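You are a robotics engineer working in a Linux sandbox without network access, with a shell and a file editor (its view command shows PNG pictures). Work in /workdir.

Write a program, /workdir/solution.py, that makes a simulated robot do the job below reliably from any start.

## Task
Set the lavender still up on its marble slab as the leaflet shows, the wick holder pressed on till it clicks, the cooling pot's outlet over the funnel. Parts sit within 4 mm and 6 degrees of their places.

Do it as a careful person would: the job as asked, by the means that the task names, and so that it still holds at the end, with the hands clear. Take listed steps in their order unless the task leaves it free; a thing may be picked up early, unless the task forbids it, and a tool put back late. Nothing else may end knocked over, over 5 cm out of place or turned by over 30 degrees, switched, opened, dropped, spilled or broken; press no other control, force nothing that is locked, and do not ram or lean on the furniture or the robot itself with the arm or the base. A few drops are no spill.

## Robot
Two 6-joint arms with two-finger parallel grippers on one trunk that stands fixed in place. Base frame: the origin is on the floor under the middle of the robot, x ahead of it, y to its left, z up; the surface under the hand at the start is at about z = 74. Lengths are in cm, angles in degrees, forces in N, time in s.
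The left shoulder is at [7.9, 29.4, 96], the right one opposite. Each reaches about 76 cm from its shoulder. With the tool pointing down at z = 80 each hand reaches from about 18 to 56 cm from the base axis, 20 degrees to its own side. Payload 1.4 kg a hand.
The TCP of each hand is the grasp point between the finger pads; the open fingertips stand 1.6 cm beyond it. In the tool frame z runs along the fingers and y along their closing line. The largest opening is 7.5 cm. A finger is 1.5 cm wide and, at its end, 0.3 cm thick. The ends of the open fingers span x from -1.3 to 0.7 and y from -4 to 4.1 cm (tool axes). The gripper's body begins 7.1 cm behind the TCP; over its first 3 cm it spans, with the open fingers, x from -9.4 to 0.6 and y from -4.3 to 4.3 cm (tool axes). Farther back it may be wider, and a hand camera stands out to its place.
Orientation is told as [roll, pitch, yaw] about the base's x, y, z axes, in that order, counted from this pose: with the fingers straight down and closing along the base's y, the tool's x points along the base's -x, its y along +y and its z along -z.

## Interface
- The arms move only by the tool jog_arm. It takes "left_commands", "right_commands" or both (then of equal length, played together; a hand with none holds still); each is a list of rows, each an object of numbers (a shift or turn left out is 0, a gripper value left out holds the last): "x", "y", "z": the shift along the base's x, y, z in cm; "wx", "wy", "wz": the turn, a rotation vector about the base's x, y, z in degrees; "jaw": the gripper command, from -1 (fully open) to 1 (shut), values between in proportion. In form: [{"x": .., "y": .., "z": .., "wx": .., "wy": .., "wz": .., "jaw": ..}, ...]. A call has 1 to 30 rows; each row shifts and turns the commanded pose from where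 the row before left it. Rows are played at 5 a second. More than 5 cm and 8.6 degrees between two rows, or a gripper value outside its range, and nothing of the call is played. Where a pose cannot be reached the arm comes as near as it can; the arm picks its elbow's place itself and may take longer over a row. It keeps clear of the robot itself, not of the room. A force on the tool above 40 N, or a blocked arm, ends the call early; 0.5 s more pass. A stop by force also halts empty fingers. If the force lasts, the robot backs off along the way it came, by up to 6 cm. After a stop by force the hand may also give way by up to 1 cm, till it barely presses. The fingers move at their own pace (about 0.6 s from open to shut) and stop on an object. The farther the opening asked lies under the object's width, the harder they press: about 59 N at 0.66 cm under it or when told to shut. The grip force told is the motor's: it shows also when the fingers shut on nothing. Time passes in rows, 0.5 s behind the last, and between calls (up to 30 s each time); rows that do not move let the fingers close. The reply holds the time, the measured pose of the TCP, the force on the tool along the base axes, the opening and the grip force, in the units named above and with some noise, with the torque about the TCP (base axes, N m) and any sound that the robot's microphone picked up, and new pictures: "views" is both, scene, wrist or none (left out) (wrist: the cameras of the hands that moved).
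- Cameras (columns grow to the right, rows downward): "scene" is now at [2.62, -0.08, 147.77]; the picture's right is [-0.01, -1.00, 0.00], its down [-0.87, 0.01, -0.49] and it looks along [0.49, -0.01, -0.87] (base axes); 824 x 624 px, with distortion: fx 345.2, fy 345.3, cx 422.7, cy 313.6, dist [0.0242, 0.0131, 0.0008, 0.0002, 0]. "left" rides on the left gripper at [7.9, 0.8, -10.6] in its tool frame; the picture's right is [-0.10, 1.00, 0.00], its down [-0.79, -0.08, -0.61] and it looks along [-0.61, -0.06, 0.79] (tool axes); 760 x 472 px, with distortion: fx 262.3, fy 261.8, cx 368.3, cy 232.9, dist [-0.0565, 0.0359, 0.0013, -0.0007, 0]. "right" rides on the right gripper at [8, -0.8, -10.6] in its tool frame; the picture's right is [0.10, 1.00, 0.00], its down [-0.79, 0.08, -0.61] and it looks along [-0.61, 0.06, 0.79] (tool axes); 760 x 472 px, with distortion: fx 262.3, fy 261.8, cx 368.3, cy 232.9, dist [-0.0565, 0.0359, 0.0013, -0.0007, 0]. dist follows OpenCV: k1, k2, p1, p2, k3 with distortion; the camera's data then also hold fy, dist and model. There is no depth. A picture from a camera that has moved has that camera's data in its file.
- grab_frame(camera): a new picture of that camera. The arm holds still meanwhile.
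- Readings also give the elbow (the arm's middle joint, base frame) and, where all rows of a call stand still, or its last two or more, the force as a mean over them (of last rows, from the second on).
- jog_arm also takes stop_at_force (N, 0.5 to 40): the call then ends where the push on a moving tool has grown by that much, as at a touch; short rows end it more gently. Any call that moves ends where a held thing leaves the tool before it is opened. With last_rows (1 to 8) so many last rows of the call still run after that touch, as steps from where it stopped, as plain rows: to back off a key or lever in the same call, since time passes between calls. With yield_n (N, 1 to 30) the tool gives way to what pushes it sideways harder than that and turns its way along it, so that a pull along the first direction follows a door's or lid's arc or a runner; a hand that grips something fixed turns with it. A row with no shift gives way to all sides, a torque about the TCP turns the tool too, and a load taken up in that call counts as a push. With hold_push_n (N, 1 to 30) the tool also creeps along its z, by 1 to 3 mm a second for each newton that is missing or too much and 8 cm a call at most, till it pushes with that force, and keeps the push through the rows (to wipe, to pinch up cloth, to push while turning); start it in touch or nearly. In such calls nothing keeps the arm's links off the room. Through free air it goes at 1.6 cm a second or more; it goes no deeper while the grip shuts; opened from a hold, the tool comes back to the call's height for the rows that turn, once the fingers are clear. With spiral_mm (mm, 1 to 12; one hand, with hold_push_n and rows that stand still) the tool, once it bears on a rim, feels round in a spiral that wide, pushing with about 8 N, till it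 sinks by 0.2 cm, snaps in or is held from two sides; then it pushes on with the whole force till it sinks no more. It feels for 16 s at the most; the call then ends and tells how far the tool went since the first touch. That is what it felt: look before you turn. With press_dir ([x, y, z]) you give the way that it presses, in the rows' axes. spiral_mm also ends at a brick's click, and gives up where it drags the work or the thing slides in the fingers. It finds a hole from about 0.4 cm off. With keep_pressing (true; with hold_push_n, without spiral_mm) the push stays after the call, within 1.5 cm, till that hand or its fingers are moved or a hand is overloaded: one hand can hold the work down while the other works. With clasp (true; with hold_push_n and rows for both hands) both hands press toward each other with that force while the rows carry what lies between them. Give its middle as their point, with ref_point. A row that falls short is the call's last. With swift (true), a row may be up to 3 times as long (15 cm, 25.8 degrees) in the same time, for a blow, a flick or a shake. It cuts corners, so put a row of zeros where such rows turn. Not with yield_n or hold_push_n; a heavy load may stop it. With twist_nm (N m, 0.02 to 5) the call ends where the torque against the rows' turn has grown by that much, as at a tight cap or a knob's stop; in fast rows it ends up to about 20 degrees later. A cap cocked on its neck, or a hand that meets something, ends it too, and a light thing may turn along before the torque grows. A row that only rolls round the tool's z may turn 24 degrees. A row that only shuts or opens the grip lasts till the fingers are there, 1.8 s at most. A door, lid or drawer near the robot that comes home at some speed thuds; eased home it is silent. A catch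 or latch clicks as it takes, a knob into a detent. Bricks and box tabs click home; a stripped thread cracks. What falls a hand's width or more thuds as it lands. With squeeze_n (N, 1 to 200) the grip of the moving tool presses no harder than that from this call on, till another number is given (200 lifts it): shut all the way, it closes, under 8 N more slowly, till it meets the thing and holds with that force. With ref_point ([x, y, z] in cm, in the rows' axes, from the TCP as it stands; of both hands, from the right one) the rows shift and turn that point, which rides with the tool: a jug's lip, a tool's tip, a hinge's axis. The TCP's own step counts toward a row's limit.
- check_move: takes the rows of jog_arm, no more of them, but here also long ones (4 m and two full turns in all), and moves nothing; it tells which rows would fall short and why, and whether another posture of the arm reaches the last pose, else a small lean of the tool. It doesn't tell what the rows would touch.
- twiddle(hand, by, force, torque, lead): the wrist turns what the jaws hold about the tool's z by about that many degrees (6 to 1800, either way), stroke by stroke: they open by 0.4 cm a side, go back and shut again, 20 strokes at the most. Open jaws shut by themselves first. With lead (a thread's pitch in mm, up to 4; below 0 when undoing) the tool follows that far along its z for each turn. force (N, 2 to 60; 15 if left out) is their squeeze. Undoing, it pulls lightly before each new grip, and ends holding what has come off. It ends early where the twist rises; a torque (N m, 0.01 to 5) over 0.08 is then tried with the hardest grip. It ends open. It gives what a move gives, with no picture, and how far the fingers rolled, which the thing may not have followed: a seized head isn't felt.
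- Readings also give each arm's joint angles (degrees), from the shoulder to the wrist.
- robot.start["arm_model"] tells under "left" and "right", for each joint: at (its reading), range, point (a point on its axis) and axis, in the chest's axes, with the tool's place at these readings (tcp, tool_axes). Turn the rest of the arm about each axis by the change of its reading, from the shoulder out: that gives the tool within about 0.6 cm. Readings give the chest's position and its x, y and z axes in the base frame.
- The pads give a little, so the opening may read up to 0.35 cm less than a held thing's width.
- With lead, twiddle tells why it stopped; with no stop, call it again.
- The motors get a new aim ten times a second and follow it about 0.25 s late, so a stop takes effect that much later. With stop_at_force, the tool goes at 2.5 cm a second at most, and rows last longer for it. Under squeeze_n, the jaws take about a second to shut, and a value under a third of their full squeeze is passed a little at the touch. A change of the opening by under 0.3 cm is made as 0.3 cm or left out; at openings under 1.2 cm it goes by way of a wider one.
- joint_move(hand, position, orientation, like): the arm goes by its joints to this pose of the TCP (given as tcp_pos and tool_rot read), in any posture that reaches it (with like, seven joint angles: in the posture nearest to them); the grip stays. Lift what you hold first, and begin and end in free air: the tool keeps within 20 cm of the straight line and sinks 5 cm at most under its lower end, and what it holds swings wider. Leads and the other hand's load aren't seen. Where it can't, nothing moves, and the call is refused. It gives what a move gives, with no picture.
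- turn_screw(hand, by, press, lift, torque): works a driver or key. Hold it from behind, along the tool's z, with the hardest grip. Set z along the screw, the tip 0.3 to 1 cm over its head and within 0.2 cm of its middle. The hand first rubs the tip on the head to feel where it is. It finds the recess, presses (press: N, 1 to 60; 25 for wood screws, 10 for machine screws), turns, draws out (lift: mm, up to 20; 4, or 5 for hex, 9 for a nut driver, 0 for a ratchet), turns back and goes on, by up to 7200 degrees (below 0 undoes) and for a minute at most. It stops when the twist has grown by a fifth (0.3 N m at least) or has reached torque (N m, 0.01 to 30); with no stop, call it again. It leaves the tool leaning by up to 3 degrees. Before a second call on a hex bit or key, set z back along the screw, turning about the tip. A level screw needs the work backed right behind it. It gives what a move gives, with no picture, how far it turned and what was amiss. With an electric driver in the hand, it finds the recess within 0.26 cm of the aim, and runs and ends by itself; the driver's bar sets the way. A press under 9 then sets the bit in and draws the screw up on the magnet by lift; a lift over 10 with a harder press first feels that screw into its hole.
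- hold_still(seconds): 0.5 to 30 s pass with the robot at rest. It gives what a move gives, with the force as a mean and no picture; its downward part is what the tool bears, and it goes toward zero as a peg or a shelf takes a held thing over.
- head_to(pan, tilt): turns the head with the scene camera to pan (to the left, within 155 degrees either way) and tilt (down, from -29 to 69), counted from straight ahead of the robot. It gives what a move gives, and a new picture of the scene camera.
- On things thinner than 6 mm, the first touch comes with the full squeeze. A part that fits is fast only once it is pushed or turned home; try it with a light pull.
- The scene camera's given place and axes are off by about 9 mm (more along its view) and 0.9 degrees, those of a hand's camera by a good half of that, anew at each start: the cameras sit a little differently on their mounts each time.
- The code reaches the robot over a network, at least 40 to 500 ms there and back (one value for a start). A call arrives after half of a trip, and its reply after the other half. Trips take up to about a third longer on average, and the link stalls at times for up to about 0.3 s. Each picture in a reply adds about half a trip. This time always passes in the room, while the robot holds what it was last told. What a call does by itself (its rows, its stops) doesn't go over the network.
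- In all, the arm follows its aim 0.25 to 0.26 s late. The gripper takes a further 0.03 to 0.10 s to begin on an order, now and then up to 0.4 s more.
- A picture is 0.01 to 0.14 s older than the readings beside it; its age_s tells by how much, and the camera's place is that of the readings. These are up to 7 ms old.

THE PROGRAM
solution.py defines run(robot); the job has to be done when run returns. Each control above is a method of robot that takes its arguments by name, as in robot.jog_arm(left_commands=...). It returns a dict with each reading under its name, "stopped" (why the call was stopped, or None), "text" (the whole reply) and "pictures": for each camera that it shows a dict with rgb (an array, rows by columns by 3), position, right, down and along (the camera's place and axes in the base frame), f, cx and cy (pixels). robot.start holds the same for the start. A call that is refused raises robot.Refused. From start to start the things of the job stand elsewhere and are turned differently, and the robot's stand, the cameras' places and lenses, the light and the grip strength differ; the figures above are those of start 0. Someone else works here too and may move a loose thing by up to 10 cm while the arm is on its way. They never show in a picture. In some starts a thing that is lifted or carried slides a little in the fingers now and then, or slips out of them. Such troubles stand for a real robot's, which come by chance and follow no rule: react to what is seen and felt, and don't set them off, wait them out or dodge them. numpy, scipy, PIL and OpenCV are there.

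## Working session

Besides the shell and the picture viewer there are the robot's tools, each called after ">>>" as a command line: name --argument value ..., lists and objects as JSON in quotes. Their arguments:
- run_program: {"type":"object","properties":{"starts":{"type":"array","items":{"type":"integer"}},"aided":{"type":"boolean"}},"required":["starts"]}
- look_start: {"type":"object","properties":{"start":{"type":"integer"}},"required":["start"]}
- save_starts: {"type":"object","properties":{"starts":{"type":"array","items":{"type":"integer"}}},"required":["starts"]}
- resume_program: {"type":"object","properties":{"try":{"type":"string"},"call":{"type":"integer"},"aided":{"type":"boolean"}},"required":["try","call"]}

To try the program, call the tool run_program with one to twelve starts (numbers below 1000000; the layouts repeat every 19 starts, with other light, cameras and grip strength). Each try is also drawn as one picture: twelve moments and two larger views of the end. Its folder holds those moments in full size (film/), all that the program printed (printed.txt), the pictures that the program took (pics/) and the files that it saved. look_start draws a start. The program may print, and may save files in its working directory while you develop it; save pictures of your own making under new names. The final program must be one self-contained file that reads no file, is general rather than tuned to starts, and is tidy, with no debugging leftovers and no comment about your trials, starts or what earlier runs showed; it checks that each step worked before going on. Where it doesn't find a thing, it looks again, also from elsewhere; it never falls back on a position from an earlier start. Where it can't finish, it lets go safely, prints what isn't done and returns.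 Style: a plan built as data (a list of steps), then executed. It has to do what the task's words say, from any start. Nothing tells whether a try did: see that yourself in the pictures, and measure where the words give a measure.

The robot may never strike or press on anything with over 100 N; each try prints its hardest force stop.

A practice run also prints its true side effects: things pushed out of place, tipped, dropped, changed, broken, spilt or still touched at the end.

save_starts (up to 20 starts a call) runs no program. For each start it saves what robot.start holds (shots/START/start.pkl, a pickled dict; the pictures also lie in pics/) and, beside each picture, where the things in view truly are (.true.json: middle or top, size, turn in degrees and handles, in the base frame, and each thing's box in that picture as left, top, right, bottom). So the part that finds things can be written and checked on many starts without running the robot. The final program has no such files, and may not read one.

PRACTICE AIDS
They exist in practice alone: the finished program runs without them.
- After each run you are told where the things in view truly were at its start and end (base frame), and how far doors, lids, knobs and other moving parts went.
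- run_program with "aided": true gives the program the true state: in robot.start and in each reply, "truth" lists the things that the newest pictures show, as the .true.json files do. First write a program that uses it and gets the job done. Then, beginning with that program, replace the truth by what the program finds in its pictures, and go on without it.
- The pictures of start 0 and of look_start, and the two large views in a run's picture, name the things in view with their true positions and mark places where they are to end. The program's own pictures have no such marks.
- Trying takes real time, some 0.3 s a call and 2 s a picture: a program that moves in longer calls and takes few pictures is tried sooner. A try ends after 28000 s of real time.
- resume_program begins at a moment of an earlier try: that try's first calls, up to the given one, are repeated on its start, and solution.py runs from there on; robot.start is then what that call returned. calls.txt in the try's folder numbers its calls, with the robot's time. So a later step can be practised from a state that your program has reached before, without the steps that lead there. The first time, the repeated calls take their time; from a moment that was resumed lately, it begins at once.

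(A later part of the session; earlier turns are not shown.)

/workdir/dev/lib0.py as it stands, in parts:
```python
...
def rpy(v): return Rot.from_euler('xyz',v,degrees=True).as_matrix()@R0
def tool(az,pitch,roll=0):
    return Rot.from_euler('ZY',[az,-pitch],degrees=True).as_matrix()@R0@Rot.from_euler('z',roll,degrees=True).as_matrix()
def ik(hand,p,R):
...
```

View /workdir/pics/a.png

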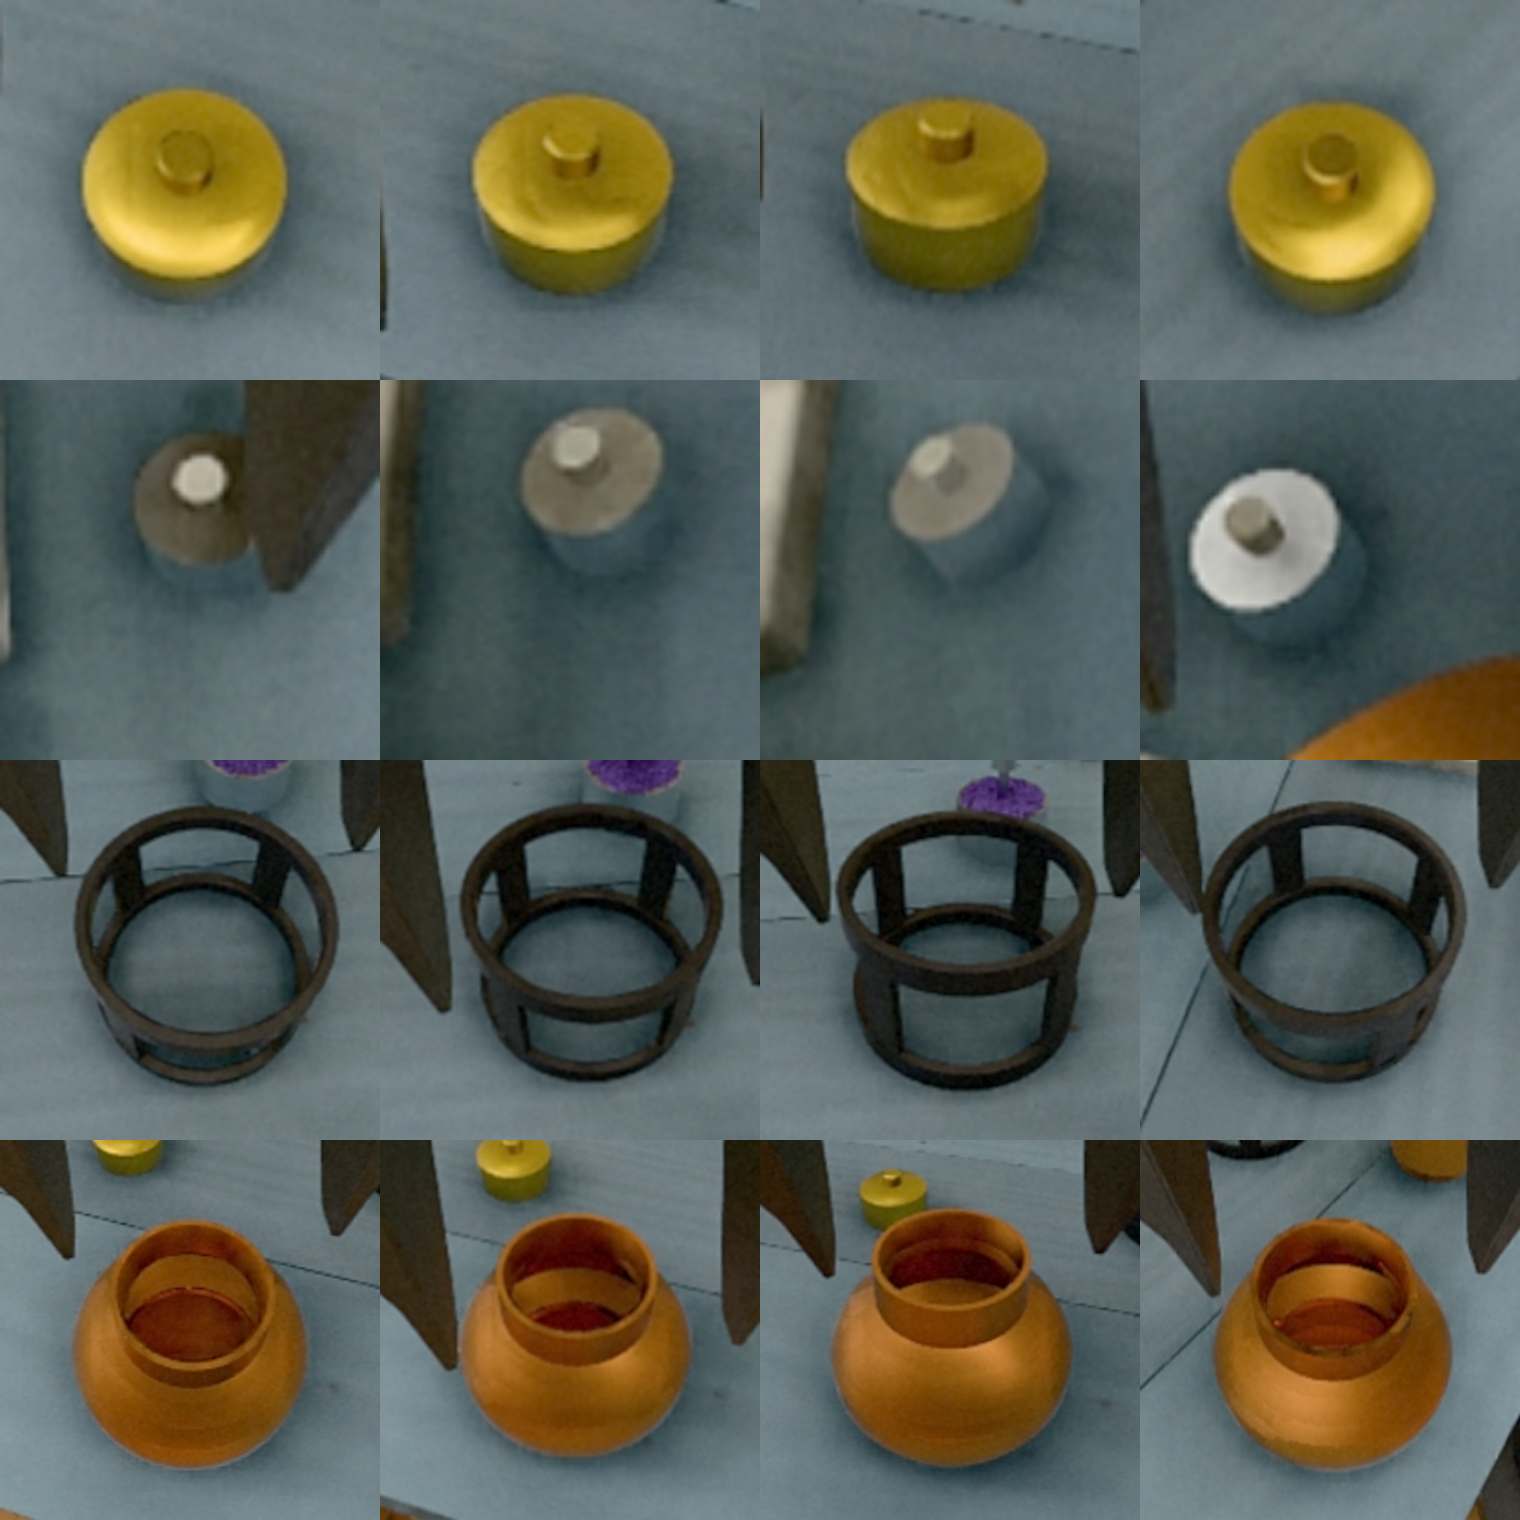

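View /workdir/pics/b.png

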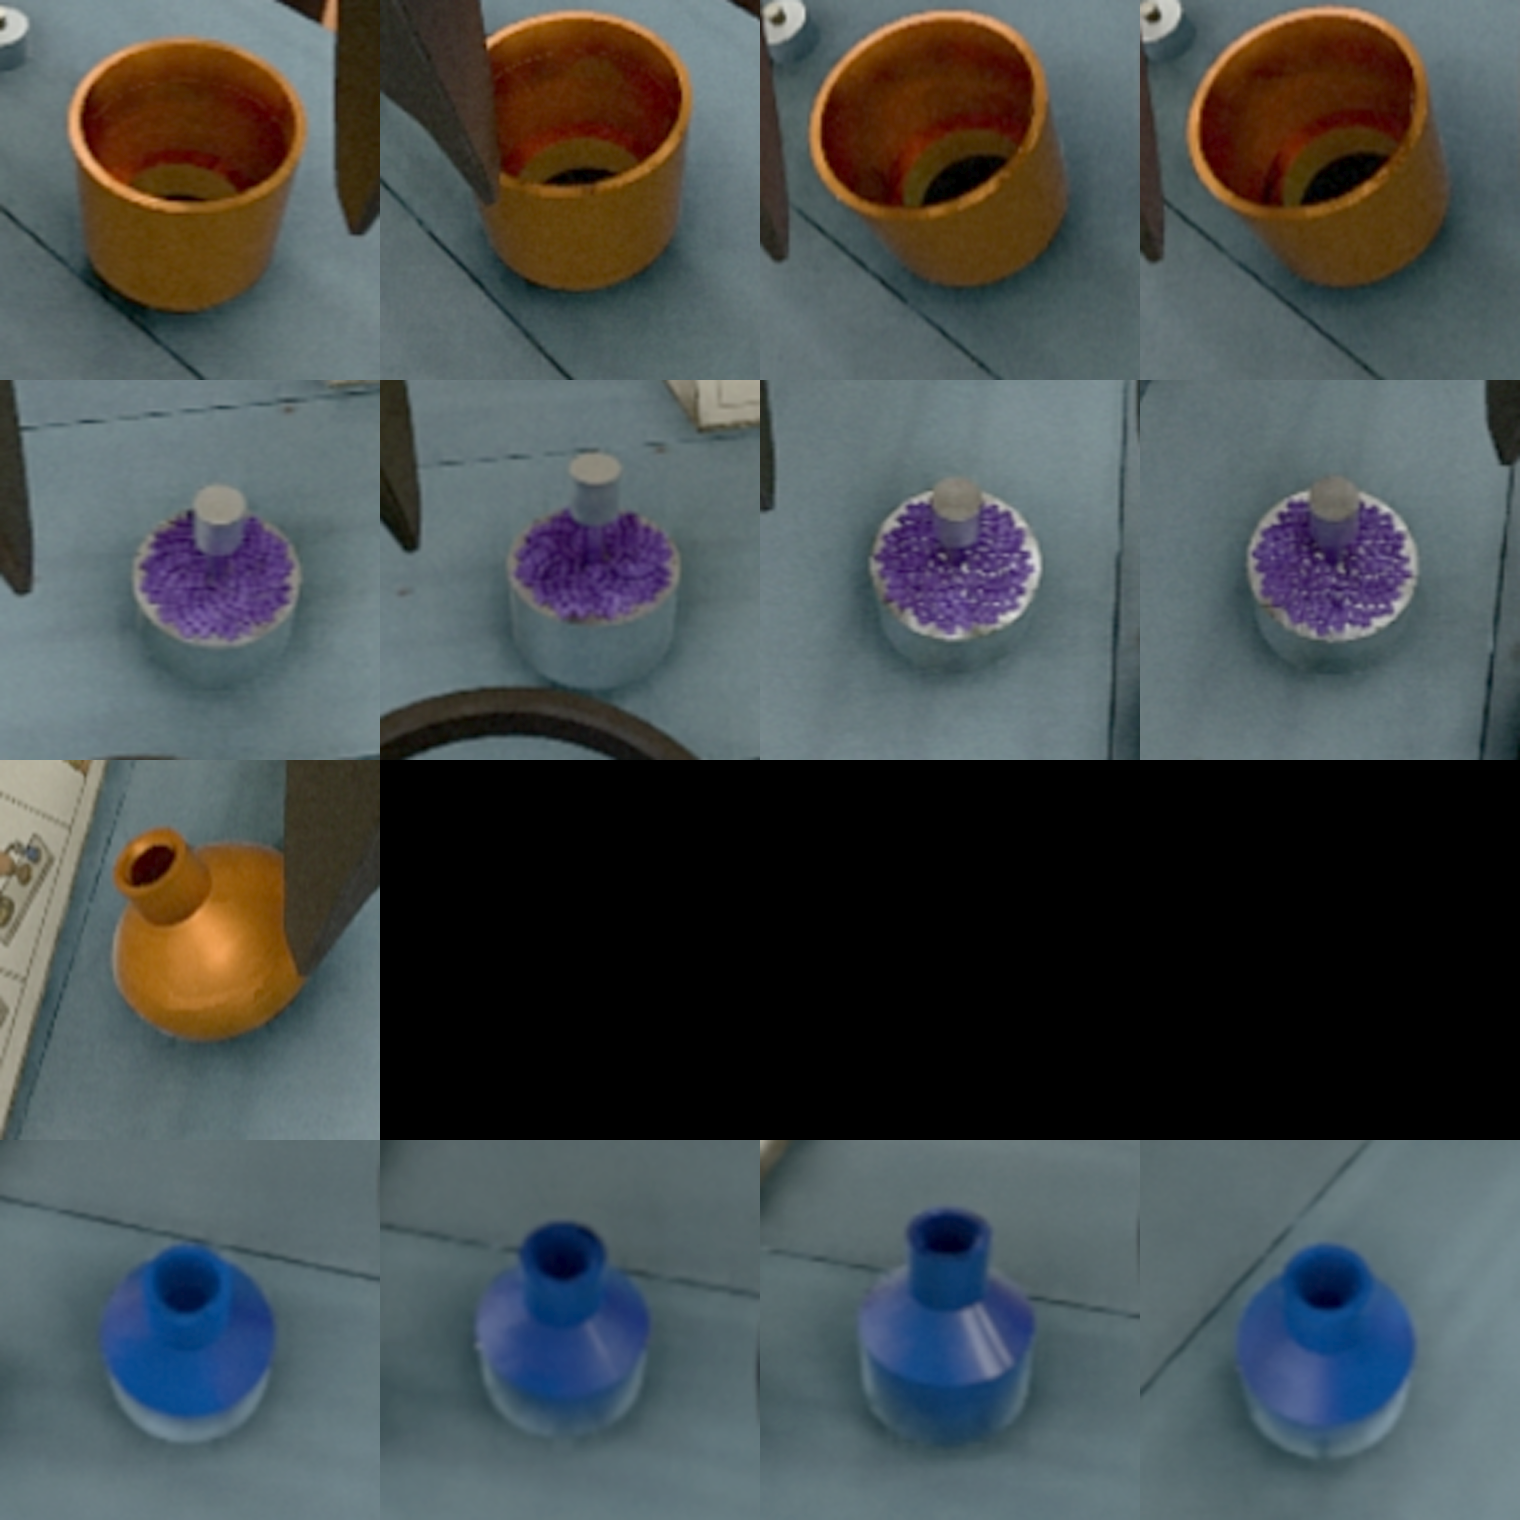

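View /workdir/pics/c.png

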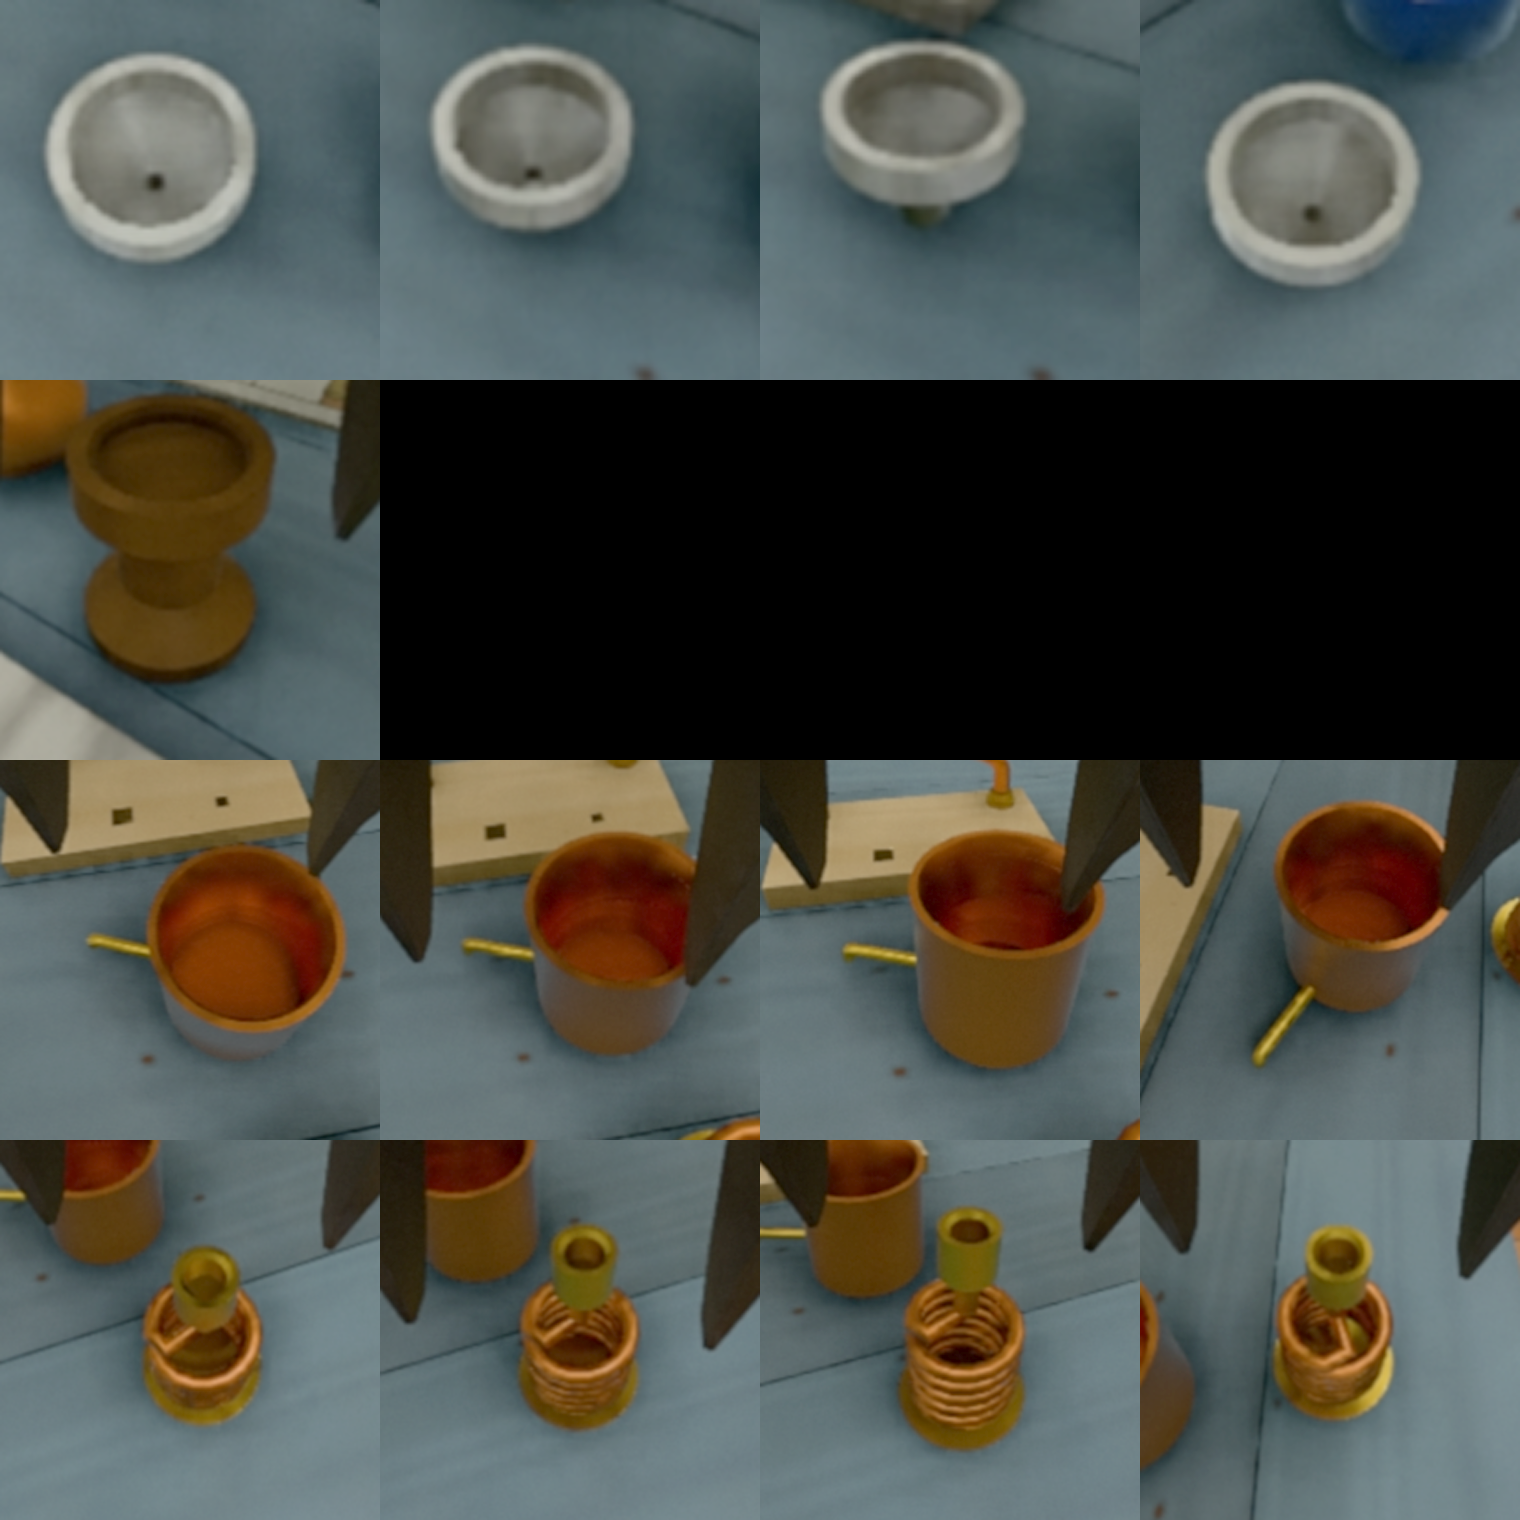

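View /workdir/pics/d.png

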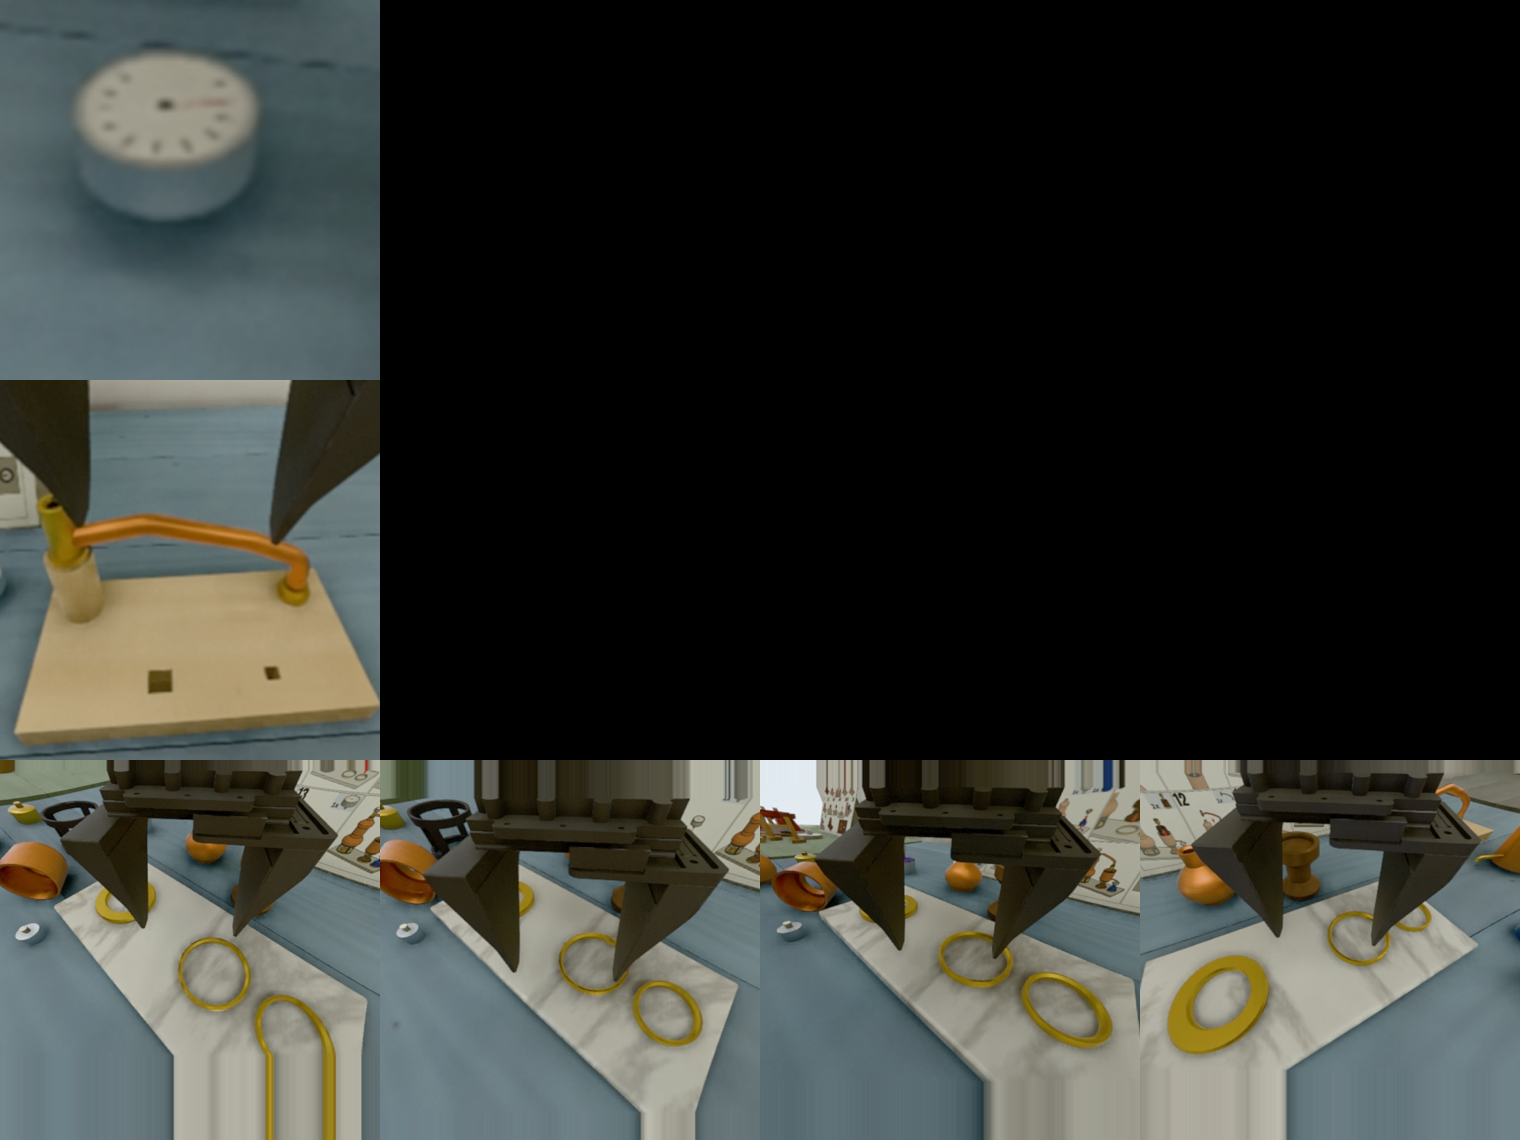

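View /workdir/runs/005_start0/film.png

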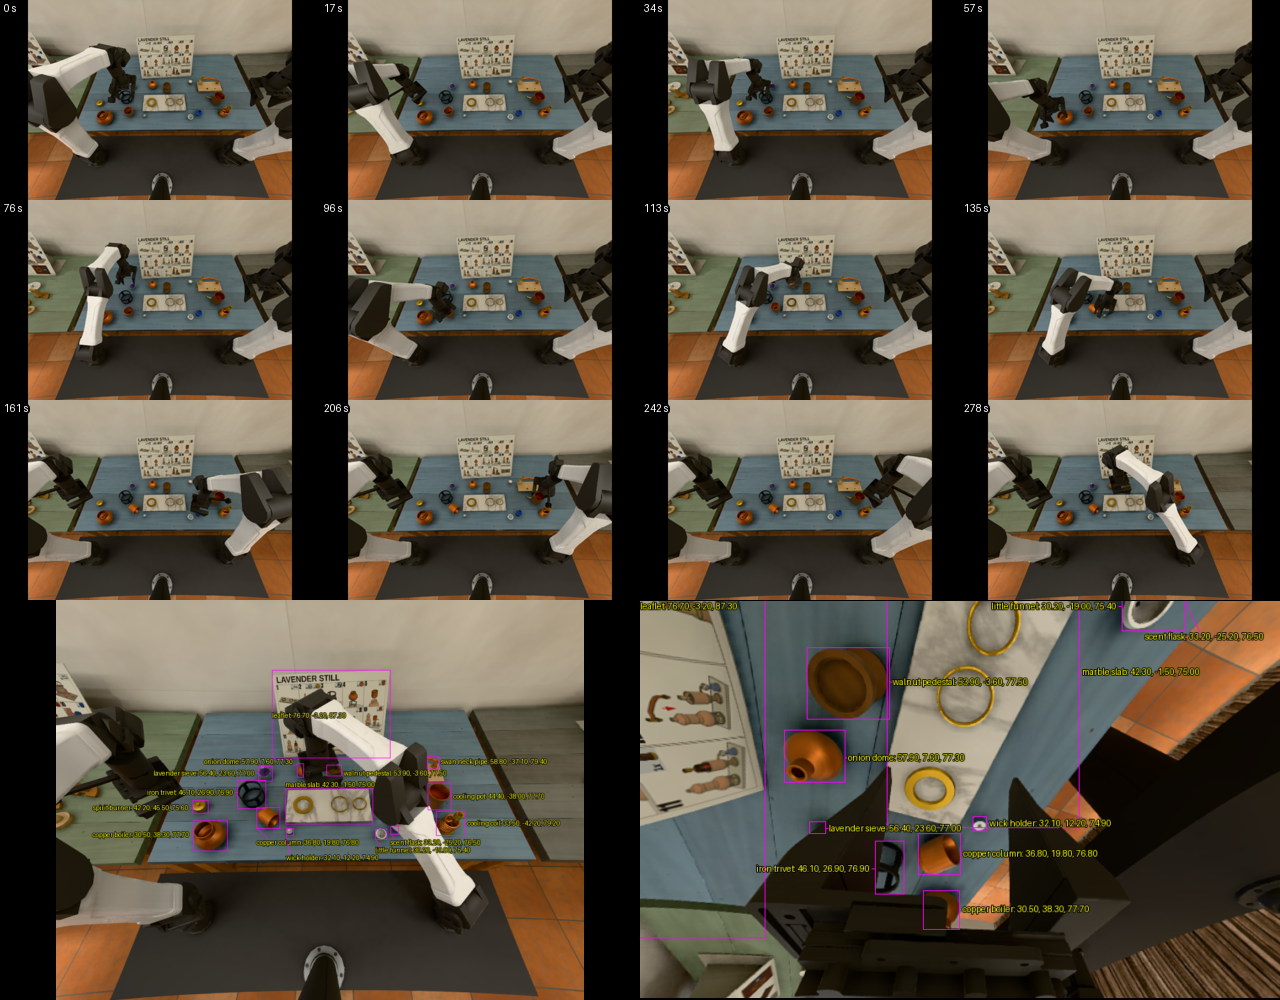

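```bash
cd /workdir; cat > dev/t.py <<'E'
from lib0 import *
T,log=pickle.load(open('/workdir/runs/005_start0/log.pkl','rb'))
for n,h,pic,last in log:
    if h=='left' or n.startswith('marble'): print(n[:12],T[n]['centre'][:2],T[n]['foot_top_z'][1]+4,last[h+'_tcp_pos'],last[h+'_tool_rot'],last['stopped'],[l for l in last['text'].split('\n') if not l.startswith(('left_','right_','chest','head','time','left j','right j'))])
E
cd dev; python3 t.py
```

```text
spirit burne [42.2, 45.5] 81.2 [42.07, 45.33, 82.22] [0.1, 0.2, 23.7] None []
spirit burne [42.2, 45.5] 81.2 [37.72, 43.54, 80.36] [0.1, 3.1, 23.8] None []
spirit burne [42.2, 45.5] 81.2 [38.35, 43.82, 80.21] [0.0, -15.7, 23.5] None []
spirit burne [42.2, 45.5] 81.2 [41.51, 46.11, 81.61] [1.0, -1.8, -44.6] None []
spirit burne [42.2, 45.5] 81.2 [41.85, 44.06, 80.27] [1.9, 1.8, 90.9] None []
iron trivet [46.1, 26.9] 83.8 [45.84, 26.82, 85.07] [-0.6, 0.0, -3.3] None []
iron trivet [46.1, 26.9] 83.8 [41.46, 27.11, 83.13] [-0.6, 2.9, -3.5] None []
iron trivet [46.1, 26.9] 83.8 [42.07, 27.08, 83.03] [-0.6, -15.9, -3.6] None []
iron trivet [46.1, 26.9] 83.8 [45.84, 27.73, 84.19] [1.0, -1.8, -72.0] None []
iron trivet [46.1, 26.9] 83.8 [45.14, 25.67, 82.85] [1.7, 1.4, 63.8] None []
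copper boile [30.5, 38.3] 85.4 [30.18, 38.21, 86.41] [-0.1, 0.5, 19.1] None []
copper boile [30.5, 38.3] 85.4 [26.28, 36.9, 85.35] [-0.1, 1.8, 19.1] None []
copper boile [30.5, 38.3] 85.4 [26.94, 37.15, 85.36] [0.0, -17.1, 19.0] None []
copper boile [30.5, 38.3] 85.4 [29.63, 39.1, 85.36] [0.4, -1.4, -49.7] None []
copper boile [30.5, 38.3] 85.4 [30.5, 37.11, 85.1] [0.6, 1.0, 86.3] None []
lavender sie [56.4, 23.6] 84.0 [53.12, 23.7, 84.53] [-0.9, -2.6, -5.1] None []
lavender sie [56.4, 23.6] 84.0 [52.07, 23.92, 82.8] [-0.8, -15.4, -6.3] None []
lavender sie [56.4, 23.6] 84.0 [56.57, 24.43, 84.7] [1.7, -2.0, -75.0] None []
lavender sie [56.4, 23.6] 84.0 [56.85, 24.32, 84.79] [2.2, -2.2, -71.6] None ['left hand out of reach, approached as far as the arm can: row 2 (row 2: joint 4 at its end (1 is at the shoulder); short by 0.2 cm and 7.0 degrees)']
copper colum [34.1, 22.7] 83.7 [37.65, 24.46, 82.82] [0.0, -0.9, -133.6] None []
copper colum [34.1, 22.7] 83.7 [33.61, 25.59, 81.93] [-1.2, -1.4, -133.7] None []
copper colum [34.1, 22.7] 83.7 [33.87, 25.44, 81.32] [14.1, 7.3, -133.2] None []
copper colum [34.1, 22.7] 83.7 [34.88, 25.15, 81.78] [16.5, 8.7, -133.2] None ['left hand out of reach, approached as far as the arm can: row 1 (row 1: joint 6 at its end (1 is at the shoulder); short by 0.2 cm and 6.0 degrees)']
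copper colum [34.1, 22.7] 83.7 [34.71, 23.7, 82.51] [17.9, 9.0, 3.9] None []
onion dome [57.9, 7.6] 84.6 [55.79, 10.83, 83.87] [32.4, -3.0, -69.5] None []
wick holder [32.1, 12.2] 79.9 [33.83, 13.52, 79.94] [19.3, 10.3, -83.2] None []
wick holder [32.1, 12.2] 79.9 [29.89, 16.34, 77.72] [16.8, 12.2, -83.8] None []
wick holder [32.1, 12.2] 79.9 [29.3, 16.63, 77.58] [27.7, 1.7, -83.4] None []
wick holder [32.1, 12.2] 79.9 [32.64, 15.17, 77.42] [16.4, 10.1, -151.3] None []
wick holder [32.1, 12.2] 79.9 [32.83, 13.0, 78.64] [17.4, 8.4, -15.8] None []
marble slab [42.3, -1.5] 80.0 [43.03, -1.18, 80.34] [-0.2, -2.0, 37.9] None []
marble slab [42.3, -1.5] 80.0 [38.58, -4.55, 79.29] [-0.2, 3.4, 38.0] None []
marble slab [42.3, -1.5] 80.0 [39.15, -4.07, 78.69] [-0.4, -15.2, 37.8] None []
marble slab [42.3, -1.5] 80.0 [41.88, -0.9, 80.5] [1.3, -2.0, -29.5] None []
marble slab [42.3, -1.5] 80.0 [42.5, -3.11, 78.66] [2.1, 2.1, 105.6] None []
```

```bash
cd /workdir/dev; cat > lib1.py <<'E'
from lib0 import *
LO=np.array([-148,-88,2,-88,2,-118.]); HI=np.array([173,118,175,88,178,118.])
def chain(hand):
    s=1 if hand=='left' else -1
    P=np.array([[6,30*s,96],[8,30*s,96],[8,30*s,122.4],[32.5,30*s,128.4],[39.9,30*s,128.4],[39.9,30*s,128.4]],float)
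    A=np.array([[0,0,-s],[0,1,0],[0,1,0],[0,1,0],[0,0,s],[-s,0,0]],float)
    return P,A,np.array([56.53,30*s,124.0]),np.array([[0,0,1],[0,1,0],[-1,0,0.]])
def fk(hand,q,full=False):
    P,A,t0,Rt=chain(hand); R=np.eye(3); t=np.zeros(3); ps=[];As=[]
    for p,a,v in zip(P,A,np.radians(np.array(q)-[0,0,90,0,90,0])):
        ps.append(R@p+t); As.append(R@a)
        Q=cv2.Rodrigues(a*v)[0]; t=t+R@(p-Q@p); R=R@Q
    if full: return R@t0+t,R@Rt,np.array(ps),np.array(As)
    return R@t0+t,R@Rt
def jac(hand,q):
    p,R,ps,As=fk(hand,q,True)
    return np.vstack([np.cross(As,p-ps).T,As.T])
def ok(q,m=3): return q is not None and (q>LO+m).all() and (q<HI-m).all() and q[2]>24
class Arm:
    def __init__(s,robot,hand):
        s.r=robot; s.h=hand; s.last=robot.start; s.qc=s.q(); s.log=[]
    def pose(s): return np.array(s.last[s.h+'_tcp_pos']),rpy(s.last[s.h+'_tool_rot'])
    def q(s): return ik(s.h,*s.pose())
    def tau(s):
        J=jac(s.h,s.q()); return J[:3].T@np.array(s.last[s.h+'_ft_force'])/100+J[3:].T@np.array(s.last[s.h+'_wrist_torque'])
    def rows(s,qs,jaw=None,step=3.5,dstep=7.5):
        out=[]; q0=s.qc; p0,Ra=fk(s.h,q0)
        for q in qs:
            n=1
            while True:
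                Ps=[fk(s.h,q0+(q-q0)*k/n) for k in range(n+1)]
                rs=[np.r_[b[0]-a[0],Rot.from_matrix(b[1]@a[1].T).as_rotvec(degrees=True)] for a,b in zip(Ps,Ps[1:])]
                if max(max(np.linalg.norm(r[:3])/step,np.linalg.norm(r[3:])/dstep) for r in rs)<=1 and abs(q-q0).max()/n<10: break
                n+=1
            out+=[dict(zip(['x','y','z','wx','wy','wz'],map(float,r))) for r in rs]; q0=q
        if jaw is not None:
            for r in out: r['jaw']=jaw
        return out
    def goq(s,qs,jaw=None,step=3.5,dstep=7.5,**kw):
        qs=np.atleast_2d(qs); rows=s.rows(qs,jaw,step,dstep)
        for i in range(0,len(rows),30):
            s.last=s.r.jog_arm(**{s.h+'_commands':rows[i:i+30]},**kw)
            ex=[l for l in s.last['text'].split('\n') if not l.startswith(('left_','right_','chest','head','time','left j','right j'))]
            if ex or s.last['stopped']: print(s.h,s.last['stopped'],ex)
        s.qc=qs[-1].copy(); s.log.append((s.qc,s.last[s.h+'_joint angles'],s.q(),s.tau()))
        return s.last
    def go(s,p,R=None,line=False,**kw):
        p0,Ra=fk(s.h,s.qc)
        if R is None: R=Ra
        q=ik(s.h,p,R)
        if not ok(q): print('unreachable',p,q); return None
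        if line:
            n=int(np.linalg.norm(p-p0)/2)+1
            return s.goq([ik(s.h,p0+(p-p0)*k/n,R) for k in range(1,n+1)],**kw)
        return s.goq(q,**kw)
    def snap(s,cam=None):
        s.last=s.r.hold_still(seconds=0.5)
        return s.r.grab_frame(camera=cam or s.h)
E
cd ..; cat > solution.py <<'E'
import sys; sys.path.insert(0,'/workdir/dev')
from lib1 import *
def run(robot):
    L=Arm(robot,'left'); Rr=Arm(robot,'right')
    T={t['name']:t for t in robot.start['truth']}
    c=np.array(T['marble slab']['centre']); log=[]
    rng=np.random.default_rng(1)
    Rr.go([25,-48,100],tool(-40,0)); L.go([25,48,100],tool(40,0))
    sc=robot.grab_frame(camera='scene')
    for A in (L,Rr):
        s=1 if A.h=='left' else -1
        A.go([35,15*s,100],tool(-25*s,20))
        k=0
        while k<22:
            az=-35*s+rng.uniform(-70,70); pitch=rng.uniform(-10,55); R=tool(az,pitch,rng.uniform(-25,25))
            d=rng.uniform(16,30); look=R@np.array([-0.45,0,0.89]) ; look=R@np.array([-0.3,0,0.95])
            cam=c+np.r_[rng.uniform(-4,4,2),0]-look*d
            p=cam-R@np.array([7.9,0,-10.6]); q=ik(A.h,p,R)
            if not ok(q,6) or p[2]<87 or cam[2]<90 or p[0]>56: continue
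            low=min(min(x[2],(x+r@[7.9,0,-10.6])[2]-3) for x,r in (fk(A.h,A.qc+(q-A.qc)*u) for u in np.linspace(0,1,10)))
            if low<86.5: continue
            A.goq(q); r=A.snap(); log.append((A.h,r['pictures'][A.h],A.last,A.qc,A.q(),A.tau())); k+=1
        A.go([35,15*s,100],tool(-25*s,20))
        if A is L:
            q0=A.qc.copy()
            for d in [0.4]*8+[-0.4]*14+[0.4]*8:
                A.goq(A.qc+d); print(A.qc-q0,A.q()-q0,A.tau())
        A.go([25,48*s,100],tool(40*s,0))
    pickle.dump((T,log,sc['pictures'],L.log,Rr.log),open('log.pkl','wb'))
E
```

```text
(no output)
```

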